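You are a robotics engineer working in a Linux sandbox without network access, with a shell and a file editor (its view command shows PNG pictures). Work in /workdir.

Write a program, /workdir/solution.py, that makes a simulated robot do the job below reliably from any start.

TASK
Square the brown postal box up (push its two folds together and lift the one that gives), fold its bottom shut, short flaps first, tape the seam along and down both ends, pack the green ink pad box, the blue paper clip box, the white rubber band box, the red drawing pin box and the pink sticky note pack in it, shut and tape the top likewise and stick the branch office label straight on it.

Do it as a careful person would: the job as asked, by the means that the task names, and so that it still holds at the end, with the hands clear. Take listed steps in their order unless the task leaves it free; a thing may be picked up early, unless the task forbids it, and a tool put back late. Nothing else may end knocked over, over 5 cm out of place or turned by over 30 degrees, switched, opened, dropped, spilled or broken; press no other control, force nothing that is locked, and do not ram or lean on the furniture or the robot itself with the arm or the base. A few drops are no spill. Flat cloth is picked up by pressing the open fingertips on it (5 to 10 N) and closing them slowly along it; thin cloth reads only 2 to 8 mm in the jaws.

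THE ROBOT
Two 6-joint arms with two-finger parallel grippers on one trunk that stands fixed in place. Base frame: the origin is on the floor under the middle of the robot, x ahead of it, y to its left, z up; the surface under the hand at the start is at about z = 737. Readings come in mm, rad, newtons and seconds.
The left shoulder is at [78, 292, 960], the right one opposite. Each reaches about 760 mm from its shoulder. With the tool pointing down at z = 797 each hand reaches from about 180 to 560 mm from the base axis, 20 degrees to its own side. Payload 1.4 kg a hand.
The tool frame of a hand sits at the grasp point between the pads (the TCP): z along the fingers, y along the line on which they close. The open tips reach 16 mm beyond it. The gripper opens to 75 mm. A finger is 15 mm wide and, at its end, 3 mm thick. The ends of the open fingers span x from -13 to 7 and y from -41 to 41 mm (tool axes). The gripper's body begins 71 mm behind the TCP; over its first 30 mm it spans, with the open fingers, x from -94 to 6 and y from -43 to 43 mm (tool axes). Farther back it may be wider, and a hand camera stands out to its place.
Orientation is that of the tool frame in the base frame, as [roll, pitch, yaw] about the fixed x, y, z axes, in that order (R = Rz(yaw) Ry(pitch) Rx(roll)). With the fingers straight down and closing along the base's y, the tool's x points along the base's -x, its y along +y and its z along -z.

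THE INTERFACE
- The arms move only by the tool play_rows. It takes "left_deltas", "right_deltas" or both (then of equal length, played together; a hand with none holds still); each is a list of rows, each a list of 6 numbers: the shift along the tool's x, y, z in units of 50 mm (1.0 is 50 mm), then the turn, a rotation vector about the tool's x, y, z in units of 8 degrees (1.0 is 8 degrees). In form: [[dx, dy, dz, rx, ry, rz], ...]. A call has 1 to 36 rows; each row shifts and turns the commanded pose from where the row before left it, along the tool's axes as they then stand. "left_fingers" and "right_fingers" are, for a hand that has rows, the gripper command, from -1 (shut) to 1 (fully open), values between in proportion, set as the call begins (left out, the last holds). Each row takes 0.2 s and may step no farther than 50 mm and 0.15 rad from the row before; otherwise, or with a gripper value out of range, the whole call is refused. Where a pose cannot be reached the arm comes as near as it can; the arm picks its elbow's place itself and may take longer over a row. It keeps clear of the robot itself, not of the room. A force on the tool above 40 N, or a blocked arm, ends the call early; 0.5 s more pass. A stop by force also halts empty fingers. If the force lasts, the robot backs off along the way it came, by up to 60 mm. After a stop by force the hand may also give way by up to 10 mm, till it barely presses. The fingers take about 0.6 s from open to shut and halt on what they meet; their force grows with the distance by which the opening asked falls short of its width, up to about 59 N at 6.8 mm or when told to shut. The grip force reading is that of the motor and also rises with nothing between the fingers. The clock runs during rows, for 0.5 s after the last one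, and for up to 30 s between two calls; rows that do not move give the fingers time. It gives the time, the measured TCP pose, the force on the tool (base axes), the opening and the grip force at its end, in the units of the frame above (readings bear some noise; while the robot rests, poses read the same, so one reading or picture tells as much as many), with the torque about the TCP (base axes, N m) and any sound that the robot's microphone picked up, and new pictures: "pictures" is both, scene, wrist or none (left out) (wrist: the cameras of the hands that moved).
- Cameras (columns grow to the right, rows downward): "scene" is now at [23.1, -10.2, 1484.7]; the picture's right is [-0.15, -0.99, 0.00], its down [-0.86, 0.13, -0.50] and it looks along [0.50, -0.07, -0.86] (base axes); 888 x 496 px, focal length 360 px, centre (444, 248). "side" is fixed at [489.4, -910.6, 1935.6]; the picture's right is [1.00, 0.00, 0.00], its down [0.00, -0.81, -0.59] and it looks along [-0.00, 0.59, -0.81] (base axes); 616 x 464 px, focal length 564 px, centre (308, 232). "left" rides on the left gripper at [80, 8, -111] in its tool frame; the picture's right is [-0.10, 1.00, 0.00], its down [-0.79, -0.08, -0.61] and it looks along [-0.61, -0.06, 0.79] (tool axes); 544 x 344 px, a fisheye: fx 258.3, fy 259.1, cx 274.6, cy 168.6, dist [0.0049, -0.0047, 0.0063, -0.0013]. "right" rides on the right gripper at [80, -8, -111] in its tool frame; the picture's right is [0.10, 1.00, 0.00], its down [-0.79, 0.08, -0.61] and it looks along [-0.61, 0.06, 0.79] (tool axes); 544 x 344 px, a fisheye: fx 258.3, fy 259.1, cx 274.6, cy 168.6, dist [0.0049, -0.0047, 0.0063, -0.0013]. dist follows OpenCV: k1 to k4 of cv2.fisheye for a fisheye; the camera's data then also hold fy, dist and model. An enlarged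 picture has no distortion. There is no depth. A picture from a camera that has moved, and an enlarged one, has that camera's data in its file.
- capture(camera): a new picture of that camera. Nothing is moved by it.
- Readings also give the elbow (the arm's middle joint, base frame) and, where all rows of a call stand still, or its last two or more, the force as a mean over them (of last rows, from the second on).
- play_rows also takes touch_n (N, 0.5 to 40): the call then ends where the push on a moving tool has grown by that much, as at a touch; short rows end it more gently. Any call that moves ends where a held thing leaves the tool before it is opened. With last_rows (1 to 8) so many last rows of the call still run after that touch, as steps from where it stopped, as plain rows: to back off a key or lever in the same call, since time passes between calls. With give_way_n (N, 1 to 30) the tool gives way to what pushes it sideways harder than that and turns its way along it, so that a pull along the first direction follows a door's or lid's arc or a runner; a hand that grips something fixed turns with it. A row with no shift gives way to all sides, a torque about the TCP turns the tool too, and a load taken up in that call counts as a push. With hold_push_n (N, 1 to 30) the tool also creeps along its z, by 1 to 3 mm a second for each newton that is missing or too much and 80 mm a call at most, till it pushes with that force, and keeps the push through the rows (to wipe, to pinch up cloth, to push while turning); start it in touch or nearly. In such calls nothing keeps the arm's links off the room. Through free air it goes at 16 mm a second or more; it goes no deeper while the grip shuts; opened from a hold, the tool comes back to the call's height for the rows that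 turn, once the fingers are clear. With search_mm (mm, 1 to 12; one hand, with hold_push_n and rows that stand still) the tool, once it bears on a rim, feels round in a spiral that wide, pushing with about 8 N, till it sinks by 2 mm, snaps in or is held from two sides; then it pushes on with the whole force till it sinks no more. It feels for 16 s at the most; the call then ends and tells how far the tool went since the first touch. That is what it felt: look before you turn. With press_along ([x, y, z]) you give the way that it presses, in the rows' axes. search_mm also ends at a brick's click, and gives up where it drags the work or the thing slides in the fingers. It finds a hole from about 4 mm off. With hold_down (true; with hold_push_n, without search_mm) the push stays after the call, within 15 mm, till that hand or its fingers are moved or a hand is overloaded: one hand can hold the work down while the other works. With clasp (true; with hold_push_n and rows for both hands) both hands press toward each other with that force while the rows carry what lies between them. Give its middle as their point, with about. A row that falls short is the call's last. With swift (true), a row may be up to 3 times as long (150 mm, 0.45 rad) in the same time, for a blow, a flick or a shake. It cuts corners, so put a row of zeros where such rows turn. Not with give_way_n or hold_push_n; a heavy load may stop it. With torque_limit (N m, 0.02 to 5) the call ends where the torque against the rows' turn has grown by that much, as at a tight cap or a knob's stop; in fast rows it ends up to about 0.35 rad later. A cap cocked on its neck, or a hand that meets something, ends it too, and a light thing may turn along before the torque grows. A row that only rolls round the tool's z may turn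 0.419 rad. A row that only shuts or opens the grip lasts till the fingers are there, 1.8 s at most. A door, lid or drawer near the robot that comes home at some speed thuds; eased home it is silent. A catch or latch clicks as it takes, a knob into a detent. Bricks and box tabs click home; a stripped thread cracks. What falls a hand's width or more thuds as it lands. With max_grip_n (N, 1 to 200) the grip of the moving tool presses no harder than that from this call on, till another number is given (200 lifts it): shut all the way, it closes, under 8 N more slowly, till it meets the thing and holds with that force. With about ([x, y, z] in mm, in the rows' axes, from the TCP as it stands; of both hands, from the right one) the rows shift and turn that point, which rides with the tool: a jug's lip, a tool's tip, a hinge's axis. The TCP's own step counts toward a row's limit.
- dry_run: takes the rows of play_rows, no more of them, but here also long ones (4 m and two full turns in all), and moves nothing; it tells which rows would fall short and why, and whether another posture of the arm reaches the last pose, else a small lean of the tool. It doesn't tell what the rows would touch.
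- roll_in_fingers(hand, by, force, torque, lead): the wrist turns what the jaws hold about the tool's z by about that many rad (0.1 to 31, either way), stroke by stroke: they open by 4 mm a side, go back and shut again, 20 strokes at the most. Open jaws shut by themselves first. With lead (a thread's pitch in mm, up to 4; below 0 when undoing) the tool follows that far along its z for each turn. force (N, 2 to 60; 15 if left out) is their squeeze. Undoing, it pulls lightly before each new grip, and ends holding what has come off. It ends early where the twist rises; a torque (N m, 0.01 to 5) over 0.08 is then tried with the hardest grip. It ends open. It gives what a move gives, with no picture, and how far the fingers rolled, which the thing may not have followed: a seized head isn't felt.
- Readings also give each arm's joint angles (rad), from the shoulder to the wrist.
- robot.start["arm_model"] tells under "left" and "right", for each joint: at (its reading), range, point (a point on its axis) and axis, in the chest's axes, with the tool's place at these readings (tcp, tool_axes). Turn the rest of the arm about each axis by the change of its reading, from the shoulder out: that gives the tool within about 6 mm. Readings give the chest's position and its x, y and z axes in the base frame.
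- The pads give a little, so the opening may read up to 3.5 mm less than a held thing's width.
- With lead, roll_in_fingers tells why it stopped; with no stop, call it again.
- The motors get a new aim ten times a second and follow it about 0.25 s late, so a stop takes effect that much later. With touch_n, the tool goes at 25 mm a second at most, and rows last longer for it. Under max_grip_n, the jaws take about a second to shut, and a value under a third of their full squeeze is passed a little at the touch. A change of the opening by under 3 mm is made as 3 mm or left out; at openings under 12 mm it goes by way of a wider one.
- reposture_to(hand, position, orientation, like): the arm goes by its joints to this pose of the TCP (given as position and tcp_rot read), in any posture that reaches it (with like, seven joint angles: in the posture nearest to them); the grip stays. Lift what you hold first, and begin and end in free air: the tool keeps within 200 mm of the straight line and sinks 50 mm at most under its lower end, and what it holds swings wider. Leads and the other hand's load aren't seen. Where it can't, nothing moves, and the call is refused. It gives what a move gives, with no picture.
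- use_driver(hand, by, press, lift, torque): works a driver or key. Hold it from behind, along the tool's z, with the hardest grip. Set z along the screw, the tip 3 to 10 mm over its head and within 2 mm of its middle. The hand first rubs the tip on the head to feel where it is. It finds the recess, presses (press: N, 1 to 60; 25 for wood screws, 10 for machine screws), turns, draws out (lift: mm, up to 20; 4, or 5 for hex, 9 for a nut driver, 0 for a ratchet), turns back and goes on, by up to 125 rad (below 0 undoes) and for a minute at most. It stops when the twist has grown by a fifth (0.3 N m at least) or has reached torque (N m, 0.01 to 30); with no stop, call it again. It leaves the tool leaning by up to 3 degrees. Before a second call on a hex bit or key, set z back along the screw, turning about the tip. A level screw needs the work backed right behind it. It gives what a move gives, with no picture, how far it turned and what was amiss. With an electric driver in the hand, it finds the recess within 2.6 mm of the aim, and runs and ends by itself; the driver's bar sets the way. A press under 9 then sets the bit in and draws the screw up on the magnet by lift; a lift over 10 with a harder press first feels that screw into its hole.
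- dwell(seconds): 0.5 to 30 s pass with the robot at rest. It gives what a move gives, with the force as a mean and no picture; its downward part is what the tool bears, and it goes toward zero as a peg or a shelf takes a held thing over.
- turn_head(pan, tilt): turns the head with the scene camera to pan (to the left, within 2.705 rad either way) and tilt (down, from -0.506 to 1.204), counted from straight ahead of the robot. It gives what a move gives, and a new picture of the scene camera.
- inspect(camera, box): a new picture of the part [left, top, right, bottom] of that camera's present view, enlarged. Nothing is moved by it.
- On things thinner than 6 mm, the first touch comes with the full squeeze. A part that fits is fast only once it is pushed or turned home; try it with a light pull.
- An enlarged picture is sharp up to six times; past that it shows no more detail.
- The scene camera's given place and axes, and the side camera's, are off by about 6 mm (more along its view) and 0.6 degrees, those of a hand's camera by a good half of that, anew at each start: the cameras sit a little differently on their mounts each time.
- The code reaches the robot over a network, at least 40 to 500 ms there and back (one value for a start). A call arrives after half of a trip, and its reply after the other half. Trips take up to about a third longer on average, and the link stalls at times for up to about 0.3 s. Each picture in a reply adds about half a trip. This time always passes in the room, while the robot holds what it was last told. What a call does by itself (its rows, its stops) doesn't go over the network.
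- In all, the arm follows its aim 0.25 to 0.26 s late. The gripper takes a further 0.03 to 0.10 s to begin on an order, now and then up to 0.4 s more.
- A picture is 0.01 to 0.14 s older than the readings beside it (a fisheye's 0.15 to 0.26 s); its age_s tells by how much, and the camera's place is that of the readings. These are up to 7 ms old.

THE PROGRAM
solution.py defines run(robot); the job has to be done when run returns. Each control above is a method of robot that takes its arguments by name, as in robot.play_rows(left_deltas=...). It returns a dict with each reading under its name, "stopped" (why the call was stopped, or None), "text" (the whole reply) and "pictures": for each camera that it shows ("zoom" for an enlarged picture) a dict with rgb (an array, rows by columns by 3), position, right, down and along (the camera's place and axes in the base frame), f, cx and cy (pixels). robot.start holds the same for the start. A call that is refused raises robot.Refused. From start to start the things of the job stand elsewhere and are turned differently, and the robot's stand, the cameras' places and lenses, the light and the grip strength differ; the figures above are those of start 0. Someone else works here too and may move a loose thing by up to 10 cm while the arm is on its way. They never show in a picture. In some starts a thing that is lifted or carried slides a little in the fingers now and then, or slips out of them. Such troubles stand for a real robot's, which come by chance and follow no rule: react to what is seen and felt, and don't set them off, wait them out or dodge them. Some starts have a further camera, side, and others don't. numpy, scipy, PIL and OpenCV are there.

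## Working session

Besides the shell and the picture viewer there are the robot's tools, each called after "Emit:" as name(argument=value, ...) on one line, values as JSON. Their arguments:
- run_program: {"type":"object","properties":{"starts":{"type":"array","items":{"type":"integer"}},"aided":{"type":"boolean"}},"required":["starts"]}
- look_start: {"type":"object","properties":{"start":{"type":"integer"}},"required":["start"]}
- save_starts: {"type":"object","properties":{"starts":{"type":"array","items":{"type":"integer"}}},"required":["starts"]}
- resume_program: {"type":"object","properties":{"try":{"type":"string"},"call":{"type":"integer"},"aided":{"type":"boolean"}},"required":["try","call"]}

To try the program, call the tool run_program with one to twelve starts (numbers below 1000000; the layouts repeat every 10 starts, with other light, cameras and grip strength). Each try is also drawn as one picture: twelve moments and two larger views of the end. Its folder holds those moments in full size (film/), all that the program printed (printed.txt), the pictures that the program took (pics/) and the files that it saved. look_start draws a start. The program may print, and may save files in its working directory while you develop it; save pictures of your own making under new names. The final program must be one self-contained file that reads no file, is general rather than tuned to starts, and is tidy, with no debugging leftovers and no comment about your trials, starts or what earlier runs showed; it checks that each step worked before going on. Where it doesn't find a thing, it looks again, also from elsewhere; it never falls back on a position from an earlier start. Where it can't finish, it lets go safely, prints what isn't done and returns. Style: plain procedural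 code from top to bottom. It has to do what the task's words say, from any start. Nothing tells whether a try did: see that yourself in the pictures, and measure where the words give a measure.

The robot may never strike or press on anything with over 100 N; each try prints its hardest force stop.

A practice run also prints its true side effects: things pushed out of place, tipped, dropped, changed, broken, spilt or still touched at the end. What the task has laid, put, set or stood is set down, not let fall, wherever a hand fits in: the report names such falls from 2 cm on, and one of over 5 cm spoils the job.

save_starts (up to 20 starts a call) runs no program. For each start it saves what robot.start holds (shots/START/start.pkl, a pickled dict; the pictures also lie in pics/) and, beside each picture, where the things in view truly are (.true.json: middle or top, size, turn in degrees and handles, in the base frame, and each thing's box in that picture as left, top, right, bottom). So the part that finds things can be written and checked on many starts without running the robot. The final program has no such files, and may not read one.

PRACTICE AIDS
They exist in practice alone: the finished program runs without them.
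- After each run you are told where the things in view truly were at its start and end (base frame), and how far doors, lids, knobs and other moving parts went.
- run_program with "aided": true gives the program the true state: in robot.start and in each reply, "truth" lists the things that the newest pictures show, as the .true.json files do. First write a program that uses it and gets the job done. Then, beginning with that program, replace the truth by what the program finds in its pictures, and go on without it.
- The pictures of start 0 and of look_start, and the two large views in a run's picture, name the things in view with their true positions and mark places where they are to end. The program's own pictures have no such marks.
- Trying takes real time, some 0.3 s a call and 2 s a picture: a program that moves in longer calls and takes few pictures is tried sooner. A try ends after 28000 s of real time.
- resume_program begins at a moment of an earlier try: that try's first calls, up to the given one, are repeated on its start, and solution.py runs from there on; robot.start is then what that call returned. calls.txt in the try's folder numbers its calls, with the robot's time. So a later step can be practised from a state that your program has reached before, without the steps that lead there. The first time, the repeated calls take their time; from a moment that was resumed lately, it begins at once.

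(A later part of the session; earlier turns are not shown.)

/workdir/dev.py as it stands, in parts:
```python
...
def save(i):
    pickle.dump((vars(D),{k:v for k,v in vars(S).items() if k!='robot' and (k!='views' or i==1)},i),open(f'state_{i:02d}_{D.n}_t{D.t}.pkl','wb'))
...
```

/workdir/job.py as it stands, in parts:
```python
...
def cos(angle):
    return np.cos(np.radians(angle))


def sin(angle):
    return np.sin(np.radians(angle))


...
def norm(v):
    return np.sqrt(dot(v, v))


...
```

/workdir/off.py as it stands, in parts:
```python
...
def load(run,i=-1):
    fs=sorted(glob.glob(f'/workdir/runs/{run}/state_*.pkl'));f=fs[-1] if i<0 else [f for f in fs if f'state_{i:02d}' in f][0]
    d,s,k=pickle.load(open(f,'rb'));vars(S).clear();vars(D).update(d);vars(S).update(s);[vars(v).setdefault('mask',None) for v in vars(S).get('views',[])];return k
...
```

View /workdir/runs/157_start196/film.png

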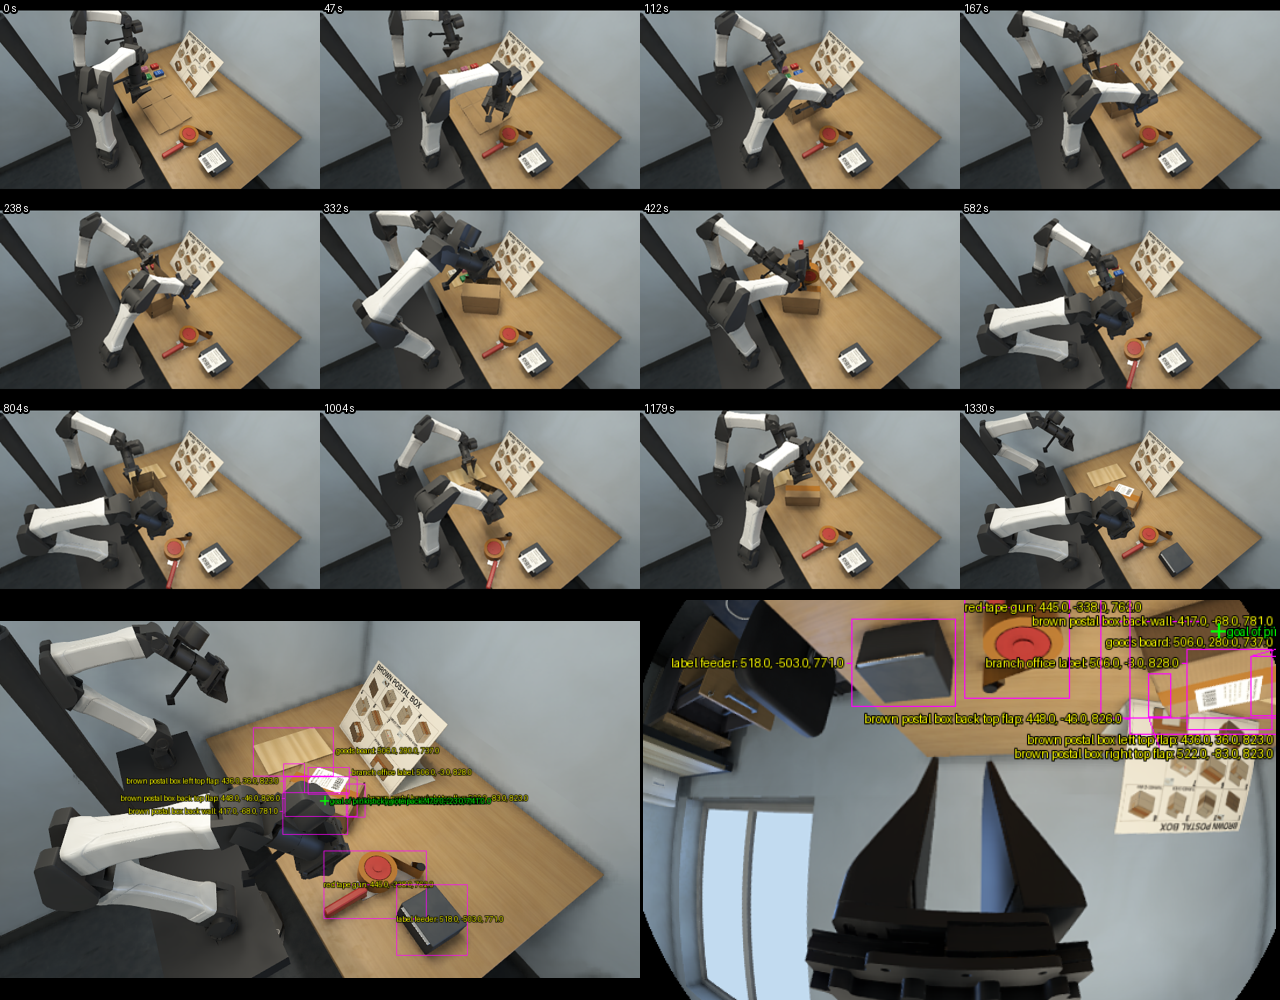

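View /workdir/runs/157_start199/film.png

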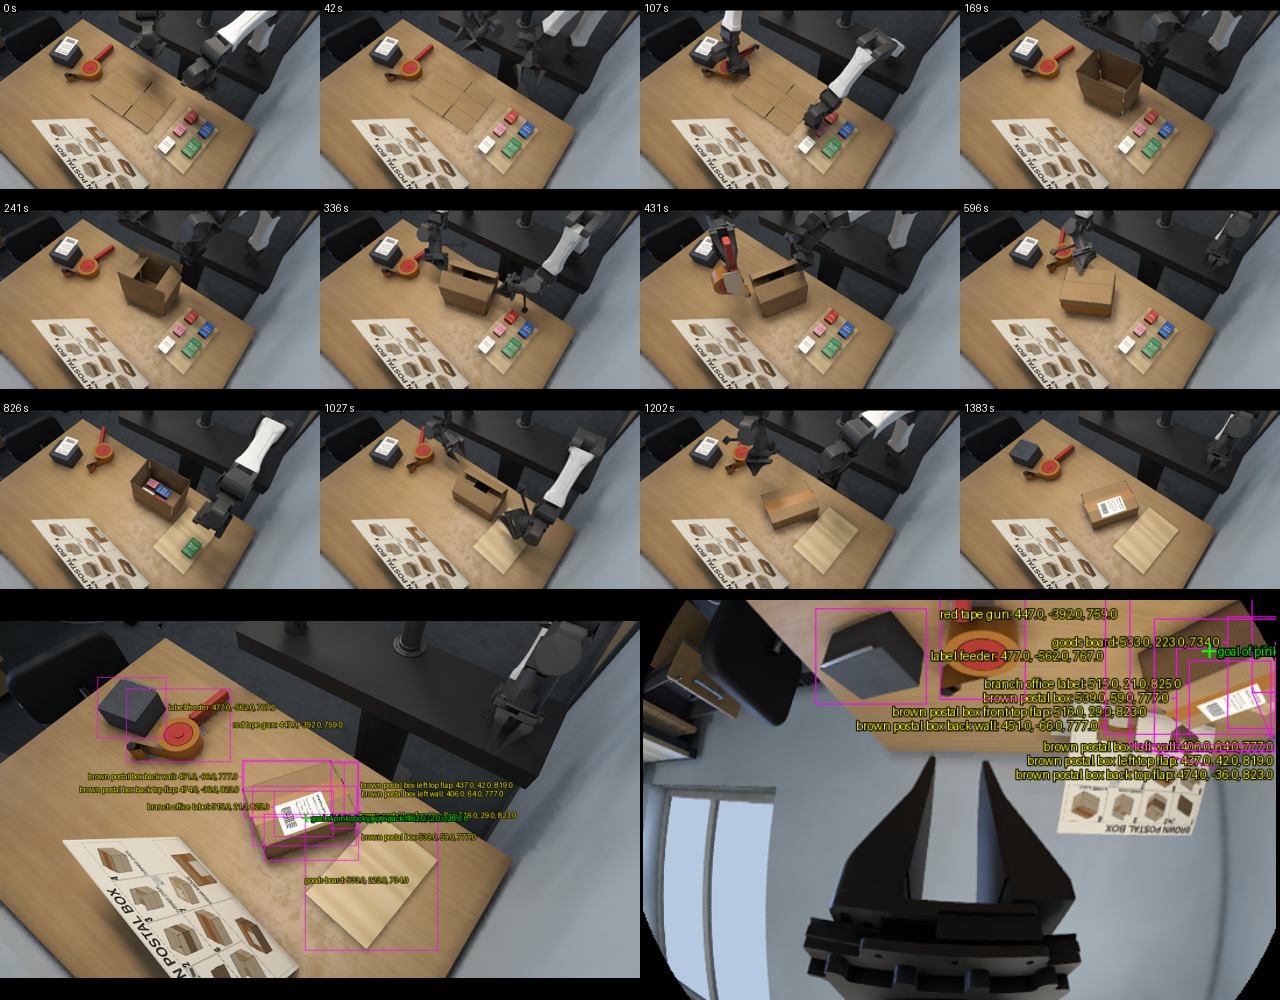

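```bash
cd /workdir && python3 - <<'EOF'
from PIL import Image
a=Image.open('runs/157_start196/film/11_1330s.png').convert('RGB').crop((280,150,380,230)).resize((700,560),Image.LANCZOS)
b=Image.open('runs/157_start199/film/11_1383s.png').convert('RGB').crop((235,150,375,262)).resize((700,560),Image.LANCZOS)
c=Image.open('runs/157_start196/pics/523_zoom.png').convert('RGB');print(c.size)
d=Image.open('runs/157_start199/pics/504_zoom.png').convert('RGB');print(d.size)
c=c.resize((700,int(700*c.size[1]/c.size[0])));d=d.resize((700,int(700*d.size[1]/d.size[0])))
M=Image.new('RGB',(1400,560+max(c.size[1],d.size[1])))
M.paste(a,(0,0));M.paste(b,(700,0));M.paste(c,(0,560));M.paste(d,(700,560));M.save('v/b.png')
EOF
cat src/70_tape.py
```

```text
(888, 496)
(888, 496)
# ---------------------------------------------------------------- taping

ROLLER = vec(141.5, -50.5, 29)
GUN_BALLS = np.array([(x, -17.7, 29, 20) for x in (-140, -110, -80, -45)] + [(122, -38, 29, 28)]
                     + [(36.5 + x, 8.5 + y, 29, 30) for x in (-20, 20) for y in (-20, 20)])
# The gun lies with its handle toward the robot and can only be taken with the camera over the handle.
# The wrist reaches round both ends of the box only with the camera toward the roller, so the gun is turned first.
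WORKING_GRIP = Aim(vec(-52, -17.7, 26), pointing(0, 88, 180), NIL, NIL, 60)
# The steeper a plain grip is, the farther back and up it has to be for the fingers' broad backs to clear the roll.
PLAIN_GRIPS = [shifted(WORKING_GRIP, vec(-back, 0, up))._replace(R=pointing(0, dip))
               for dip, back, up in ((75, 5, 3), (60, 0, 0), (90, 8, 11), (102, 22, 11))]
ROLL_TOP = ring(HUB, 54) + ring(HUB, 37)
GUN_RIMS = (ROLL_TOP + ring(HUB - 49 * Z, 54) + ring(ROLLER - 24 * Z, 12) + ring(ROLLER + 24 * Z, 12)
            + [np.array([(20, -43, 5), (141, -62, 5), (141, -62, 53), (20, -43, 53)])])


def gun_load(grip, seat=np.zeros(4)):
    centre, *balls = (np.vstack([vec(8, -5, 29), GUN_BALLS[:, :3]]) - grip.p) @ grip.R @ turn(Y, -seat[3]) + seat[:3]
    return Load(GUN, grip, 4.3, centre, np.c_[balls, GUN_BALLS[:, 3]])


def rolling(along, height, lean, force=NIL):
    """The gun's roller over the seam, from the middle of the box's top; the handle leans forward."""
    gun = axes(-X, -cos(lean) * Z - sin(lean) * Y)
    return Aim(vec(0, along, height), gun @ WORKING_GRIP.R, force, (ROLLER - WORKING_GRIP.p) @ WORKING_GRIP.R, 0)


ON_END, ON_TOP, TAB = 6.5 * Y, Y - 7 * Z, 57
# The stroke in two halves of three legs each; the soft wrist gets round the corners only without pressing.
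FIRST_HALF = [[rolling(-149, 15, 8), rolling(-146, -TAB, 0), rolling(-126, -TAB, 0), rolling(-125.5, -TAB, 0, ON_END), rolling(-125.5, -4, 5, ON_END)],
              [rolling(-126, -2, 5), rolling(-124, 16, 8), rolling(-114, 24, 10), rolling(-96, 20, 10)],
              [rolling(-93, 12, 10), rolling(-91, 12, 10, ON_TOP), rolling(10, 12, 5, ON_TOP)]]
SECOND_HALF = [[rolling(10, 12, 5, ON_TOP), rolling(100, 12, 30, ON_TOP * Z)],
               [rolling(103, 16, 40), rolling(124, 12, 52), rolling(129, -10, 55), rolling(125.5, -12, 55, -ON_END), rolling(125.5, -TAB, 55, -ON_END)],
               [rolling(130, -TAB, 30, -ON_END), rolling(135, -TAB, 30), rolling(180, 25 - TAB, 25)]]


def plan_taping(box):
    """The gun's stroke; the left hand first holds both flaps shut, then steadies the box from beside the seam."""
    top = box.place + vec(0, 0, middle(box) + 47.3, 0)

    def plan(stroke, rise, holds):
        alone = rate(paths_on(top, {"right": stroke}), ("box", "table", GUN.name), load=gun_load(WORKING_GRIP))
        if alone.ease < -4:
            return alone
        ways = ({"left": [hold] * len(stroke) + [over(hold, rise)] * 2, "right": stroke + stroke[::len(stroke) - 1]} for hold in holds)
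        return easiest(rate(paths_on(top, way), ("box", "table", GUN.name), load=gun_load(WORKING_GRIP)) for way in ways)

    first = plan(sum(FIRST_HALF, []), 70, (Aim(vec(0, 78, 4), pointing(heading, dip), -21 * Z, TIP, 75)
                                           for heading, dip in by_preference((-95, -110, -80), (45, 35, 55))))
    second = plan(sum(SECOND_HALF, []), 40, (Aim(vec(60, along, 4), pointing(heading, dip), -18 * Z, TIP, 0)
                                             for along, heading, dip in by_preference((20, -20), (-150, -130, -170, -115), (35, 45, 25))))
    return Plan(min(first.ease, second.ease), {}, (starts(first.paths), starts(second.paths)))


def gun_room(place, *grips):
    """The room that the gun has at a place, and the hand in these grips on it."""
    balls = spot_on(place, GUN_BALLS[:, :3])
    room = min(room_round(balls, (GUN.name,), GUN_BALLS[:, 3] + 6), within_table(balls[3:]) + 30, 10)
    return min([room] + [plan_gun_grip(grip, place).ease if room > -4 else room - 20 for grip in grips])


def turned_place():
    """A place near its own at which the gun lies turned for the working grip, out of the box's way."""
    home, grip = S.gun_home, S.arm["right"].load.grip

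    def plan(x, y, spin):
        place = home + vec(0, 0, 0, spin)
        place[:3] += spot_on(home, grip.p + vec(x, y, 0)) - spot_on(place, grip.p)
        apart = norm(spot_on(place, GUN_BALLS[:, :3]) - S.home[:3]).min()
        return Plan(gun_room(place, grip, WORKING_GRIP) + apart / 40 - 5, {}, place)
    choices = itertools.product(range(-100, 161, 20), range(-140, 41, 20), range(0, 141, 10))
    return feasible(easiest(itertools.starmap(plan, choices), np.inf)).choice


def free_place(near):
    """A place for the gun in the hand, as near to this one as the other things now allow."""
    places = [near + vec(x, y, 0, spin) for x, y, spin in by_preference(*[(0, 12, -12, 26, -26)] * 2, (0, 10, -10, 20, -20))]
    return easiest((Plan(gun_room(place, S.arm["right"].load.grip), {}, place) for place in places), enough=-3).choice


def check_feeder():
    """The label's feeder stands next to the gun; see whether it has been moved."""
    last = S.place[LABEL.name]
    place = find(LABEL, [S.view["right"], close_up("scene", last[:3], 240)], last[:3], 130)
    if place is not None:
        note(LABEL, place)


def fetch(thing, hand):
    """Draw a thing toward a hand's shoulder, with slanting jaws shut lightly on it."""
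    place, (x, y, _, width, bottom, _) = S.place[thing.name], thing.blocks[0]

    def plan(heading, dip, roll, swing):
        here = aim_on(place, Aim(vec(x, y, bottom + 12), turn(X, roll) @ pointing(heading, dip), NIL, TIP, width + 23))
        pull = 80 * level(azimuth(SHOULDER[hand] - here.p) + swing)
        there, body = shifted(here, pull), spot_on(place, np.vstack(thing.faces)) + pull
        way = [over(here), here] + [opened(here, 0)] * 6 + [opened(there, 0)] + [there] * 3 + [over(there)]
        room = min(room_round(body, (thing.name, "board")), within_table([there.p]) + 30)
        return Plan(min(rate({hand: way}, (thing.name, "board", "table")).ease, max(room, -3)), {hand: way}, pull)
    rolls = (0, 20, -20, 38, -38) if thing is GUN else (0, 10, -10)
    _, paths, pull = feasible(easiest(itertools.starmap(plan, by_preference((0, 180), (58, 70), rolls, (0, 35, -35)))))
    travel(starts(paths))
    move(part(paths, 1), mm=10, max_grip_n=10)
    note(thing, place + np.r_[pull, 0])


def bring_in_reach(thing, hand, grip):
    """Find a thing, and fetch it if it has come to lie too far off for a grip; returns its place."""
    for _ in range(4):
        look_for(thing, hand)
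        aim = aim_on(S.place[thing.name], grip)
        if joints_for(hand, [aim])[1][0] > -6:
            return S.place[thing.name]
        if thing is LABEL or norm((aim.p - SHOULDER[hand])[:2]) < 400:
            break
        fetch(thing, hand)
    raise Failed(f"the {thing.name} lies out of this grip's reach")


def reach_for(thing, hand, grip, back):
    """Take a hand to where its way to a grip on a thing begins, and see that the thing has stayed where it was."""
    planned = S.place[thing.name]
    for _ in range(2):
        expected = bring_in_reach(thing, hand, grip)
        if norm(expected - planned) > 20:
            raise Failed(f"the {thing.name} has been moved")
        views = look_from({hand: aim_on(expected, shifted(grip, back))})
        place, _, quality = fit_thing(thing, views, expected, vec(20, 20, 3, 10), 600)
        print("   stays", place - expected, "q %.2f" % quality)  # DEV
        if quality > 0.22 and norm(place - expected) < 7:
            note(thing, expected + 0.7 * (place - expected))
            break
    return aim_on(S.place[thing.name], grip)


def take_gun(grip):
    aim = reach_for(GUN, "right", grip, 70 * Z)
    check_feeder()
    if not S.gun_taken:  # if it has been shifted meanwhile, it goes back near both of its places
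        shift = S.place[GUN.name] - S.gun_home
        S.gun_home, S.gun_taken = S.place[GUN.name] - shift * 25 / max(norm(shift[:2]), 50), True
    move({"right": [over(aim, 30), aim]}, mm=15)
    settle("right")
    fingers("right", 0, max_grip_n=200)
    print("   gun gap", gap("right"))  # DEV
    if not 16 < gap("right") < 27:
        move({"right": [aim, over(aim)]})
        raise Failed("the fingers missed the tape gun's handle")
    S.arm["right"].load = gun_load(grip)
    del S.solids[GUN.name]


def set_down(hand, place):
    """Lower what a hand holds on to a place just below, and leave it there."""
    thing, grip = S.arm[hand].load[:2]
    aim = opened(aim_on(place, grip), 0)
    move({hand: [over(aim, 12), aim]}, mm=8)
    S.arm[hand].load = None
    note(thing, place)
    move({hand: [aim, opened(aim, grip.gap)]}, rest=2)
    move({hand: [over(opened(aim, grip.gap))]})


def put_back(hand):
    thing, grip = S.arm[hand].load[:2]
    if grip is WORKING_GRIP:
        look_at_gun()
    place = free_place(S.gun_rest) if thing is GUN else S.place[thing.name]
    droop = max(0, -(S.arm[hand].load.balls[:, :3] @ grip.R[2]).min())
    travel({hand: over(opened(aim_on(place, grip), 0), 70 + droop)}, pace=0.7)
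    set_down(hand, place)


def plan_gun_grip(grip, *places):
    aims = [aim_on(place, grip) for place in places]
    plan = rate({"right": aims + [over(aim) for aim in aims]}, (GUN.name, "table"), grip, NOTHING)
    return plan._replace(ease=min(plan.ease, room_beside(S.solids["robot"][0], plan.paths) - 22))


def turn_gun(near):
    """Lift the gun a little, or over what is in the way, and lay it down at a place near by."""
    S.gun_rest, start, place, grip = near, S.place[GUN.name], free_place(near), S.arm["right"].load.grip
    if abs(place[3] - start[3]) > 160 or min(gun_room(start + (place - start) * share, grip) for share in (0.25, 0.5, 0.75)) < -4:
        move({"right": [over(S.arm["right"].aim, 90)]}, mm=12)
        return put_back("right")
    move({"right": [over(S.arm["right"].aim, 15)]}, mm=8)
    move({"right": [over(opened(aim_on(place, grip), 0), 15)]}, mm=12, deg=5)
    set_down("right", place)


def put_gun_home():
    take_gun(easiest((plan_gun_grip(grip, S.place[GUN.name], S.gun_home) for grip in PLAIN_GRIPS + [WORKING_GRIP]), enough=2).choice)
    turn_gun(S.gun_home)
    look_for(GUN, "right")
    miss = S.place[GUN.name] - S.gun_home
    if norm(miss[:2]) > 45 or abs(wrap(miss[3])) > 26:
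        raise Failed("the tape gun is not back in its place")


TAPE_TINT = vec(0.17, -0.3, 0)


def bare_stretches():
    """Look along the seam and down both ends; returns how many of these three stretches are seen to lack tape."""
    top = S.box.place + vec(0, 0, middle(S.box) + 47.3, 0)
    views = look_at({hand: spot_on(top, -80 * SIDE[hand] * Y) for hand in HANDS}, 330, swings={"right": (65, 50, 30, 0)})
    stretches = [(Z, np.arange(-100, 101, 10)[:, None] * Y)] + [(end, 114 * end - np.arange(8, 30, 3)[:, None] * Z) for end in (Y, -Y)]
    bare = 0
    for normal, line in stretches:
        shares = []
        for view in views:
            points = spot_on(top, line[:, None] + vec(0, -45, 45)[:, None] * X)
            pixels = project(view, points)
            facing = unit(view.p - points[:, 0]) @ turn(Z, top[3]) @ normal
            seen = (sample(np.float32(~arm_mask(view)), pixels) > 0.9).all(1) & (facing > 0.25)
            colour = sample(tints(view), pixels) @ TAPE_TINT / dot(TAPE_TINT, TAPE_TINT)
            if seen.mean() > 0.5:
                shares.append((colour[:, 0] - colour[:, 1:].mean(1) > 0.4)[seen].mean())
                print("   tape", normal.astype(int), "%.1f %.1f" % (shares[-1], np.median(colour[:, 0] - colour[:, 1:].mean(1))), end="")  # DEV
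        bare += max(shares, default=1) < 0.8
    return bare


def seat_in_jaws(views, shape, leeway, least):
    """How what the right hand holds has slid and pivoted. Its shape is given in the tool's frame and may have further values."""
    tool = feel("right", NIL)

    def held(seats):
        return tool.p + (shape(seats[:, 4:]) @ turn(Y, -seats[:, 3:4])[:, None] + seats[:, None, None, :3]) @ tool.R.T
    values, _, quality = fit(views, held, np.zeros(4 + len(leeway)), np.r_[np.zeros(4), leeway], 3000)
    print("   seat", values[4:], "q %.2f" % quality)  # DEV
    return values[4:8] * (quality > least)


def reseated(aim, seat, most=20):
    """The aim that takes a held thing to the same place although it has slid and pivoted; the hand turns by most at the most."""
    return aim._replace(R=aim.R @ turn(Y, -np.clip(seat[3], -most, most)), at=turn(Y, seat[3]) @ aim.at + seat[:3])


def gun_seat(views, rims):
    """Note how the gun sits in the working grip, from pictures of these rims."""
    seat = seat_in_jaws(views, lambda _: (np.array(rims) - WORKING_GRIP.p) @ WORKING_GRIP.R, vec(15, 6, 6, 35), 0.08)
    S.arm["right"].load = gun_load(WORKING_GRIP, seat)
    return seat


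def look_at_gun():
    fingers("right", 0, pictures="wrist")
    return gun_seat([view_of(S.reply["pictures"]["right"], "right")], ROLL_TOP)


def check_seat(seat):
    if abs(seat[3]) > 15:
        raise Failed("the tape gun has turned in the jaws")


def line_up(along_seam):
    """The gun may have pivoted in the jaws and the box sways under the left hand; see both, and bend the stroke to them."""
    expected = S.box.place + vec(0, 0, middle(S.box) - 47.3, 0)
    scene = close_up("scene", spot_on(expected, vec(0, -70, 130)), 170)
    place = fit([scene], carton(False, 90), np.r_[expected, 90 * (WALLS + FLAPS)], np.r_[12, 12, 1, 4, RIGID], 600).values[:4]
    print("   line up", (place - expected), end="")  # DEV
    seat = gun_seat([along_seam, scene], GUN_RIMS)
    check_seat(seat)
    seat[:2] -= np.clip(seat[:2], -5, 5)  # this much may be the camera's own error
    top = place + vec(0, 0, 2 * 47.3, 0)
    return [[[aim_on(top, reseated(aim, seat, 6)) for aim in leg] for leg in half] for half in (FIRST_HALF, SECOND_HALF)]


def roll_along(leg, hold, leeway=26):
    """Lead the roller through these aims against the left hand's hold; returns what was heard."""
    S.heard = ""
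    move({"right": leg, "left": resisting(hold, leg, 0.55)}, mm=7, deg=4)
    print("   leg", ((feel("right").p - leg[-1].p) @ turn(Z, S.box.place[3])).round(), S.heard.replace("rip", "r").replace(", ", ""), end="")  # DEV
    if astray("right") > leeway:
        raise Failed("the tape gun's roller has left its way")
    return S.heard


def lay_strip(first, second):
    """Roll one strip up the right end, along the seam and down the left end. Tells whether it was heard to stick all the way."""
    hold, brace = first["left"], second["left"]
    _, along_seam = look_from({"right": first["right"], "left": over(hold, 70)}, pace=0.7)
    midway = level(S.box.place[3]) * 38 * (sin(S.box.angles[1]) - sin(S.box.angles[2]))  # between the flaps' edges
    move({"left": [shifted(hold, midway + rise * Z) for rise in (60, 0 if shut(S.box) else 30)] + [hold]}, mm=8)
    (climb, corner, along), second_half = line_up(along_seam)
    trace("held")  # DEV
    sounds = [roll_along(climb, hold), roll_along(corner, hold, 35)]
    if (corner[-1].p - feel("right").p) @ level(S.box.place[3] + 90) > 14:  # the tape's pull has kept the roller below the edge
        sounds.append(roll_along([over(corner[-2], 10), over(corner[-1], 8)], hold))
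    sounds.append(roll_along(along, hold))
    trace("half")  # DEV
    move({"left": [over(hold, 0), over(hold, 40)]})
    travel({"left": over(brace, 30)}, rest=0)
    move({"left": [over(brace, 0), brace]}, mm=10)
    sounds += [roll_along(leg, brace) for leg in second_half]
    trace("taped")  # DEV
    move({"left": [over(brace, 0), over(brace, 40)]})
    first_end, *seam, second_end, _ = sounds
    return first_end.endswith("rip") and "snap" not in "".join(seam) and second_end.startswith("rip")


def use_gun():
    """Take the gun, lay a strip and put the gun down again."""
    if GUN.name not in S.solids:
        look_for(GUN, "right")
    if plan_gun_grip(WORKING_GRIP, S.place[GUN.name]).ease < -2:
        take_gun(easiest((plan_gun_grip(grip, S.place[GUN.name]) for grip in PLAIN_GRIPS), enough=2).choice)
        turn_gun(turned_place())
    look_at_box(vec(0, 8, 8, 0, 0))
    bring_box(azimuth(S.home) + 55, plan_taping, enough=-1)
    halves = feasible(plan_taping(S.box)).choice
    take_gun(WORKING_GRIP)
    move({"right": [over(S.arm["right"].aim, 90)]}, mm=15)
    check_seat(look_at_gun())
    S.stances = [moved(S.box, S.box.place, angles=90 * (WALLS + FLAPS))]
    S.strip_laid = lay_strip(*halves)
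    if S.strip_laid:
        S.solids["box"] = [box_solid(S.stances[0])]
    travel({"left": resting("left")})
    put_back("right")


def tape_seam():
    if not S.strip_laid:
        use_gun()
    look_at_box(vec(0, 6, 6, 0, 0))
    sound, S.strip_laid = S.strip_laid and shut(S.box) and not bare_stretches(), False
    if not sound:
        raise Failed("the tape does not hold the seam from end to end")
    note_box(angles=90 * (WALLS + FLAPS))
```

View /workdir/v/b.png

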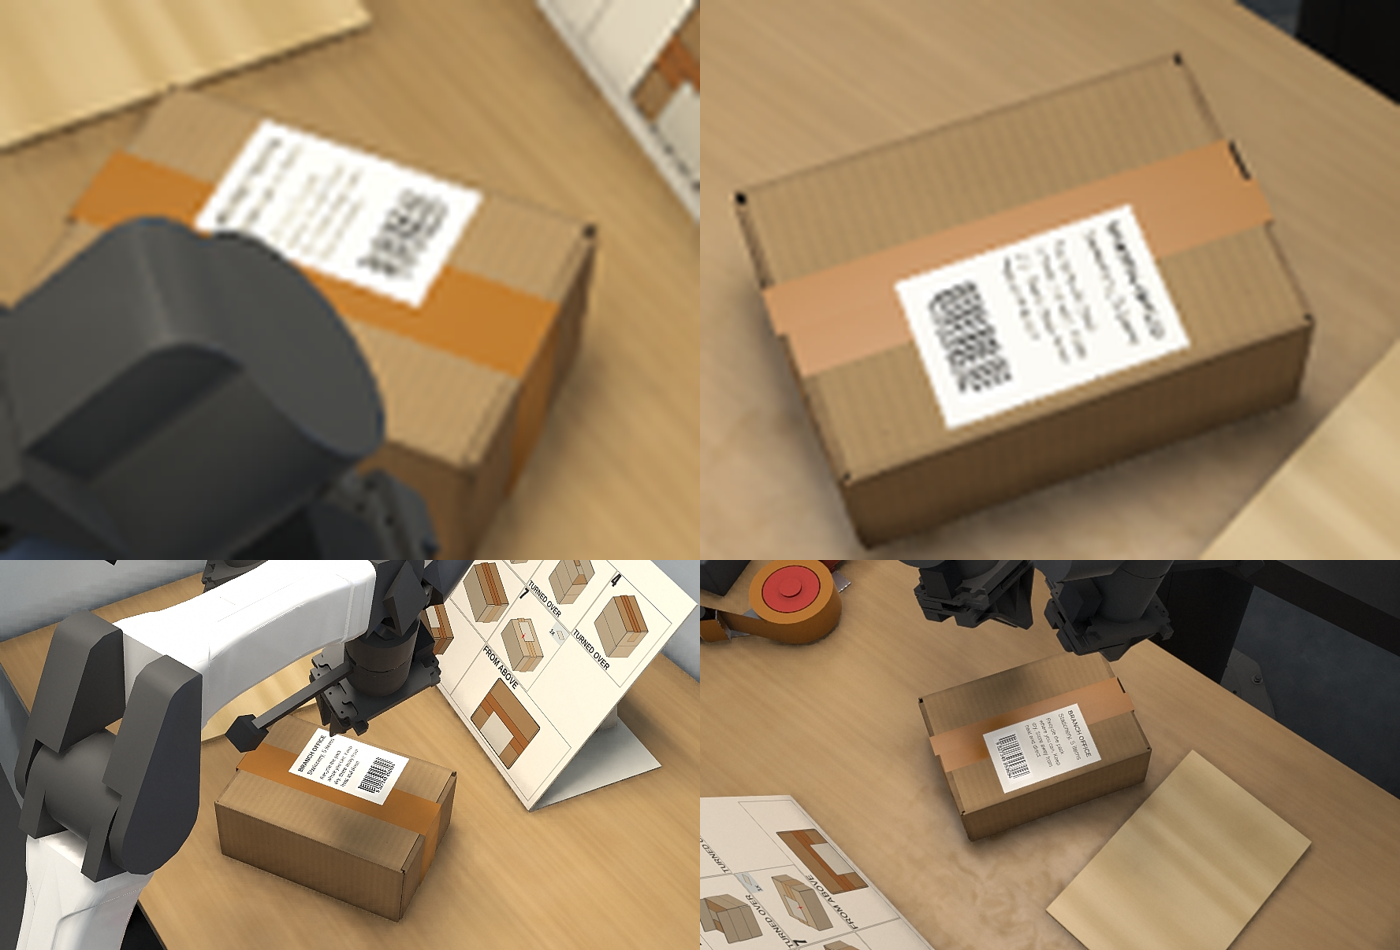

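```bash
cd /workdir && python3 - <<'EOF'
from PIL import Image,ImageDraw
import glob
rs=sorted(glob.glob('runs/157_*'))
M=Image.new('RGB',(1600,900))
for k,r in enumerate(rs):
    f=sorted(glob.glob(r+'/pics/*_zoom.png'))[-1]
    im=Image.open(f).convert('RGB');w,h=im.size
    im=im.crop((w//2-220,0,w//2+220,h)).resize((400,450))
    M.paste(im,((k%4)*400,(k//4)*450));ImageDraw.Draw(M).text(((k%4)*400+3,(k//4)*450+3),f[5:],fill=(255,255,0))
M.save('v/a.png')
EOF
tail -75 runs/157_start199/calls.txt | cut -c1-110 | head -40; ls runs/157_start199/pics | grep png | tail -45 | tr '\n' ' '
```

```text
378 1132.0 s play_rows
379 1136.7 s play_rows
380 1139.5 s play_rows
381 1141.9 s play_rows
382 1144.8 s play_rows
383 1148.5 s play_rows
384 1153.5 s play_rows
385 1157.9 s play_rows
386 1160.3 s play_rows
387 1164.3 s play_rows
388 1165.7 s play_rows
389 1174.6 s play_rows
390 1178.1 s play_rows
391 1181.3 s play_rows
392 1182.7 s play_rows
393 1184.5 s play_rows
394 1186.1 s play_rows
395 1194.1 s play_rows
396 1194.7 s inspect
397 1202.4 s play_rows
398 1209.1 s play_rows
399 1209.7 s inspect
400 1215.0 s play_rows
401 1216.2 s inspect
402 1219.1 s play_rows
403 1220.3 s play_rows
404 1221.5 s play_rows
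405 1222.7 s play_rows
406 1224.5 s play_rows
407 1225.8 s play_rows
408 1228.6 s play_rows
409 1230.2 s play_rows
410 1231.7 s play_rows
411 1233.2 s play_rows
412 1234.8 s play_rows
413 1237.8 s play_rows
414 1238.4 s inspect
415 1242.8 s play_rows
416 1243.3 s inspect
417 1249.0 s play_rows
412_right.png 414_zoom.png 415_left.png 415_right.png 416_zoom.png 423_right.png 424_left.png 424_right.png 425_left.png 425_right.png 427_zoom.png 440_right.png 447_left.png 447_right.png 448_zoom.png 449_left.png 449_right.png 451_left.png 451_right.png 452_zoom.png 453_left.png 453_right.png 454_zoom.png 466_left.png 466_right.png 467_zoom.png 468_left.png 468_right.png 469_zoom.png 470_left.png 470_right.png 471_zoom.png 472_left.png 472_right.png 473_zoom.png 474_left.png 474_right.png 484_zoom.png 485_left.png 493_left.png 493_right.png 494_zoom.png 503_left.png 503_right.png 504_zoom.png 
```

View /workdir/v/a.png

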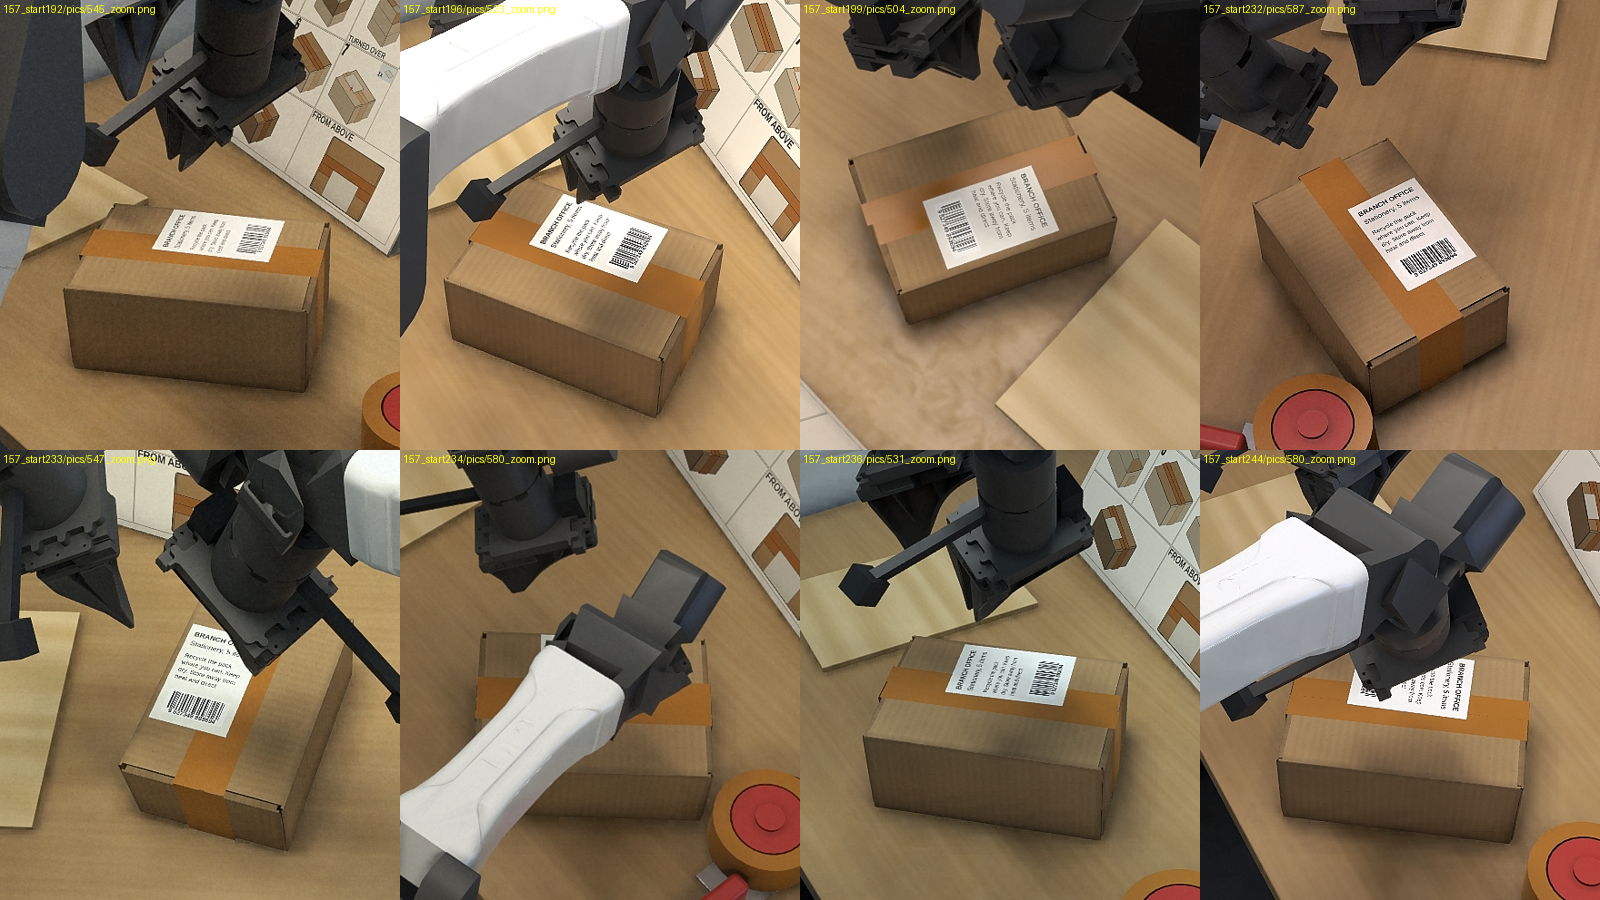

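```bash
cd /workdir && cat runs/157_start199/pics/453_left.json | head -c 600; echo; cat > endwalls.py <<'EOF'
import sys,glob,json,numpy as np,cv2
from PIL import Image,ImageDraw
run=sys.argv[1]
T=eval(sys.argv[2])  # start: (x,y,ztop,turned)
def proj(c,P):
    d=P-np.array(c['position']);x,y,z=d@np.array(c['right']),d@np.array(c['down']),d@np.array(c['along'])
    if c.get('dist'):
        r=np.hypot(x,y);t=np.arctan2(r,z);k=c['dist'];td=t*(1+k[0]*t**2+k[1]*t**4+k[2]*t**6+k[3]*t**8)
        return np.stack([c['cx']+c['f']*td*x/r,c['cy']+c.get('fy',c['f'])*td*y/r],-1),z
    return np.stack([c['cx']+c['f']*x/z,c['cy']+c['f']*y/z],-1),z
M=Image.new('RGB',(1600,((len(T)+1)//2)*290))
for k,(s,(x,y,z,t)) in enumerate(T.items()):
    fs=sorted(glob.glob(f'runs/{run}_start{s}/pics/*.json'));last=int(fs[-1].split('/')[-1][:3])
    fs=[f for f in fs if int(f.split('/')[-1][:3])>last-int(sys.argv[3])]
    u=np.array([np.cos(np.radians(t)),np.sin(np.radians(t)),0])
    for j,sg in enumerate((-1,1)):
        P=np.array([x,y,z-35.])+sg*114*u;best=(-9,None)
        for f in fs:
            c=json.load(open(f));px,zz=proj(c,P);d=np.array(c['position'])-P
            if zz>0 and 25<px[0]<2*c['cx']-25 and 20<px[1]<2*c['cy']-20:
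                sc=sg*u@d/np.linalg.norm(d)
                if sc>best[0]:best=(sc,f,px,c['f']*150/np.linalg.norm(d))
        sc,f,px,r=best
        im=Image.open(f[:-4]+'png').convert('RGB').crop((int(px[0]-r),int(px[1]-r*.725),int(px[0]+r),int(px[1]+r*.725))).resize((400,290),Image.LANCZOS)
        at=((k%2)*800+j*400,(k//2)*290);M.paste(im,at);ImageDraw.Draw(M).text((at[0]+3,at[1]+3),f'{s} {"LR"[j]} {f.split("/")[-1][:-5]} {sc:.2f}',fill=(255,255,0))
M.save('v/a.png')
EOF
python3 endwalls.py 157 "{192:(475,136,836,-40),196:(479,-23,827,-54),199:(493,-2,824,-37),232:(514,27,830,-32),233:(462,95,838,-17),234:(526,72,838,-26),236:(467,-41,826,-42),244:(512,94,832,-21)}" 56
```

```text
{"position": [152.6, 309.8, 1063.1], "right": [0.0415, 0.9936, 0.1044], "down": [0.2085, -0.1108, 0.9717], "along": [0.9771, -0.0185, -0.2118], "f": 258.3, "cx": 274.6, "cy": 168.6, "fy": 259.1, "dist": [0.0049, -0.0047, 0.0063, -0.0013], "model": "fisheye", "age_s": 0.183}
```

View /workdir/v/a.png

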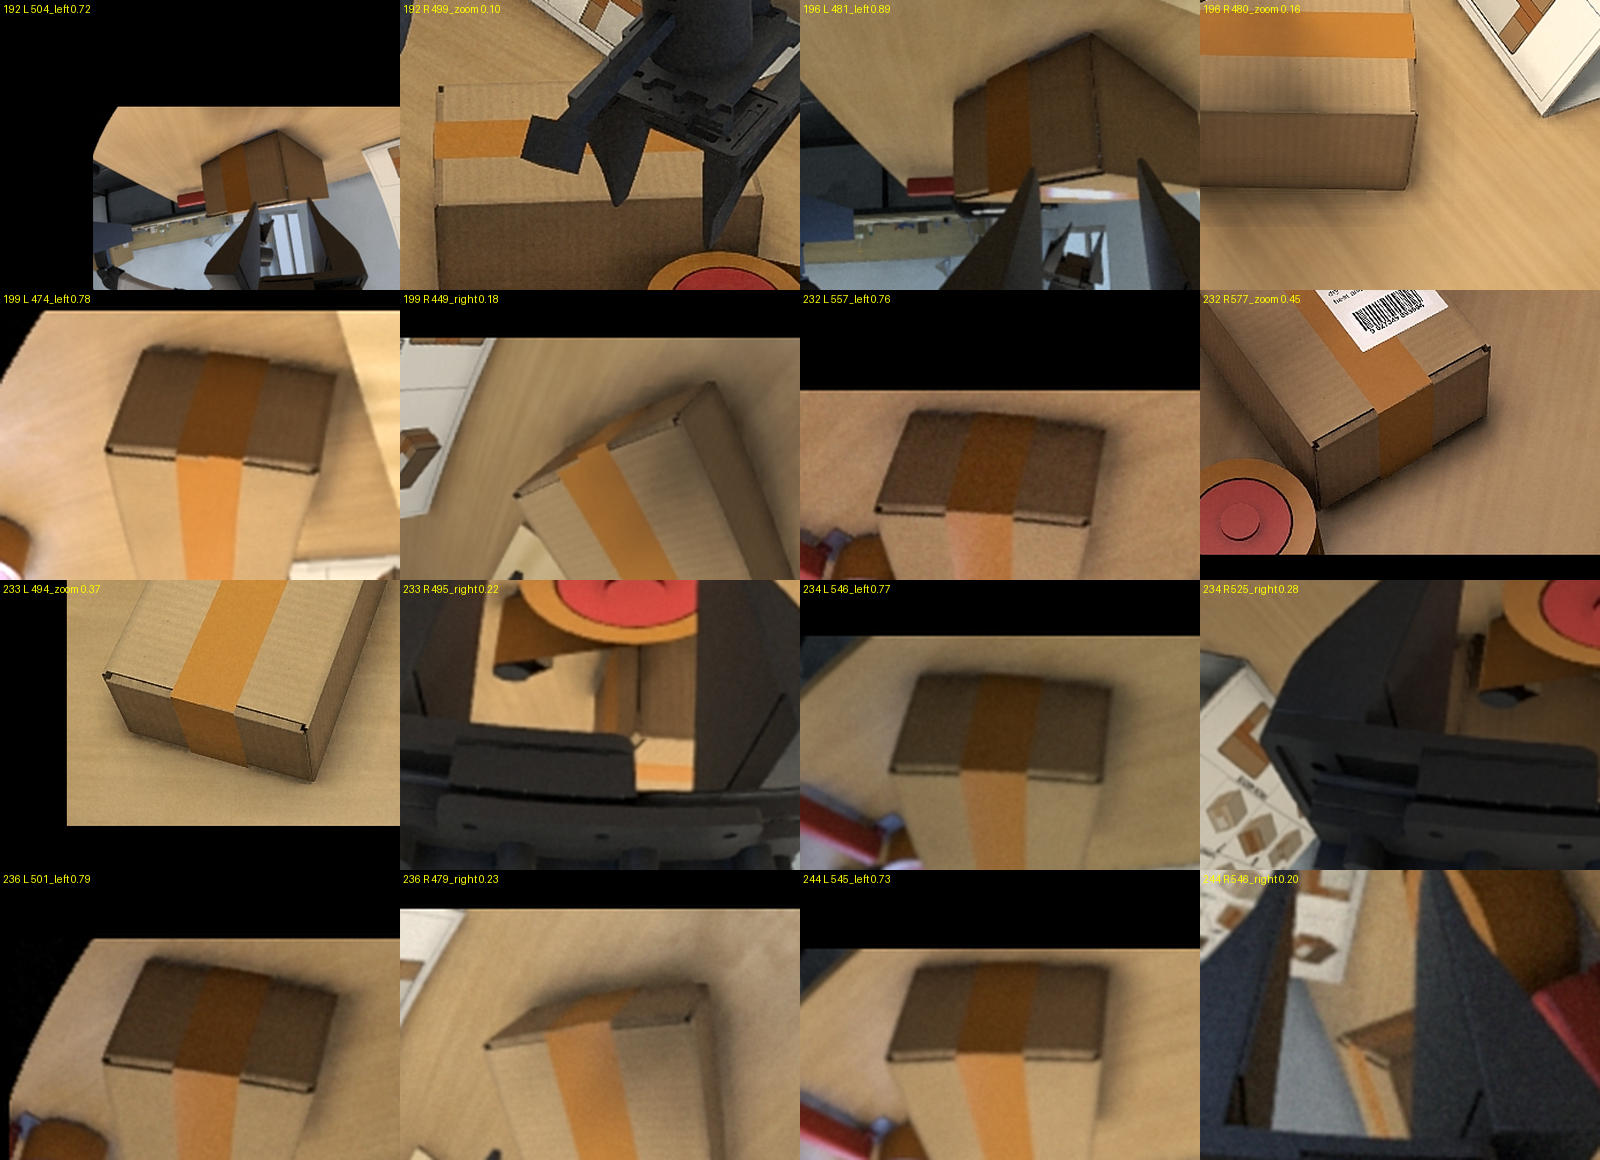

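```bash
cd /workdir && cat peek.py; python3 - <<'EOF'
import sys,glob,json,numpy as np
from PIL import Image,ImageDraw
src=open('endwalls.py').read()
exec(src[src.index('def proj'):src.index('M=Image')])
T={233:(462,95,838,-17),234:(526,72,838,-26),244:(512,94,832,-21)}
M=Image.new('RGB',(1600,870))
for k,(s,(x,y,z,t)) in enumerate(T.items()):
    fs=sorted(glob.glob(f'runs/157_start{s}/pics/*.json'));last=int(fs[-1].split('/')[-1][:3])
    fs=[f for f in fs if int(f.split('/')[-1][:3])>last-66]
    u=np.array([np.cos(np.radians(t)),np.sin(np.radians(t)),0]);P=np.array([x,y,z-35.])+114*u;L=[]
    for f in fs:
        c=json.load(open(f));px,zz=proj(c,P);d=np.array(c['position'])-P
        if zz>0 and 5<px[0]<2*c['cx']-5 and 5<px[1]<2*c['cy']-5:L.append((u@d/np.linalg.norm(d),f,px,c['f']*130/np.linalg.norm(d)))
    L.sort(key=lambda a:-a[0]);print(s,[(round(a[0],2),a[1].split('/')[-1]) for a in L[:8]])
    for j,(sc,f,px,r) in enumerate(L[:5]):
        im=Image.open(f[:-4]+'png').convert('RGB').crop((int(px[0]-r),int(px[1]-r*.9),int(px[0]+r),int(px[1]+r*.9))).resize((320,290),Image.LANCZOS)
        M.paste(im,(j*320,k*290));ImageDraw.Draw(M).text((j*320+3,k*290+3),f'{s} {f.split("/")[-1][:-5]} {sc:.2f}',fill=(255,255,0))
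M.save('v/a.png')
EOF
```

```text
import numpy as np
from PIL import Image
HAND='right'
def run(robot):
    s=robot.start;print({k:s[k] for k in s if k.endswith(('position','_force')) and 'grip' not in k and 'chest' not in k})
    p=np.array(s[HAND+'_position'])
    for c in ('scene','side','right','left'):
        try: v=robot.capture(camera=c)['pictures'][c]
        except robot.Refused: continue
        if c in('scene','side'):
            d=p-v['position'];z=d@v['along'];u=v['cx']+v['f']*(d@v['right'])/z;w=v['cy']+v['f']*(d@v['down'])/z;r=260*v['f']/z;h,W=v['rgb'].shape[:2]
            v=robot.inspect(camera=c,box=[int(max(0,u-r)),int(max(0,w-r*.75)),int(min(W,u+r)),int(min(h,w+r*.75))])['pictures']['zoom']
        Image.fromarray(v['rgb']).save(f'peek_{c}.png')
    print([(t['name'][17:],np.round(t['centre']),t.get('now')) for t in robot.capture(camera='scene').get('truth',[]) if 'wall' in t['name']])
233 [(np.float64(0.22), '495_right.json'), (np.float64(0.1), '491_right.json'), (np.float64(-0.2), '517_right.json'), (np.float64(-0.22), '512_right.json'), (np.float64(-0.24), '492_right.json'), (np.float64(-0.27), '515_right.json'), (np.float64(-0.27), '508_right.json'), (np.float64(-0.28), '510_right.json')]
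234 [(np.float64(0.28), '525_right.json'), (np.float64(0.25), '546_right.json'), (np.float64(0.13), '522_right.json'), (np.float64(-0.13), '521_zoom.json'), (np.float64(-0.13), '543_zoom.json'), (np.float64(-0.13), '570_zoom.json'), (np.float64(-0.13), '580_zoom.json'), (np.float64(-0.25), '523_right.json')]
244 [(np.float64(0.22), '523_right.json'), (np.float64(0.2), '546_right.json'), (np.float64(0.2), '545_right.json'), (np.float64(0.1), '520_right.json'), (np.float64(-0.07), '519_zoom.json'), (np.float64(-0.07), '522_zoom.json'), (np.float64(-0.07), '537_zoom.json'), (np.float64(-0.07), '541_zoom.json')]
```

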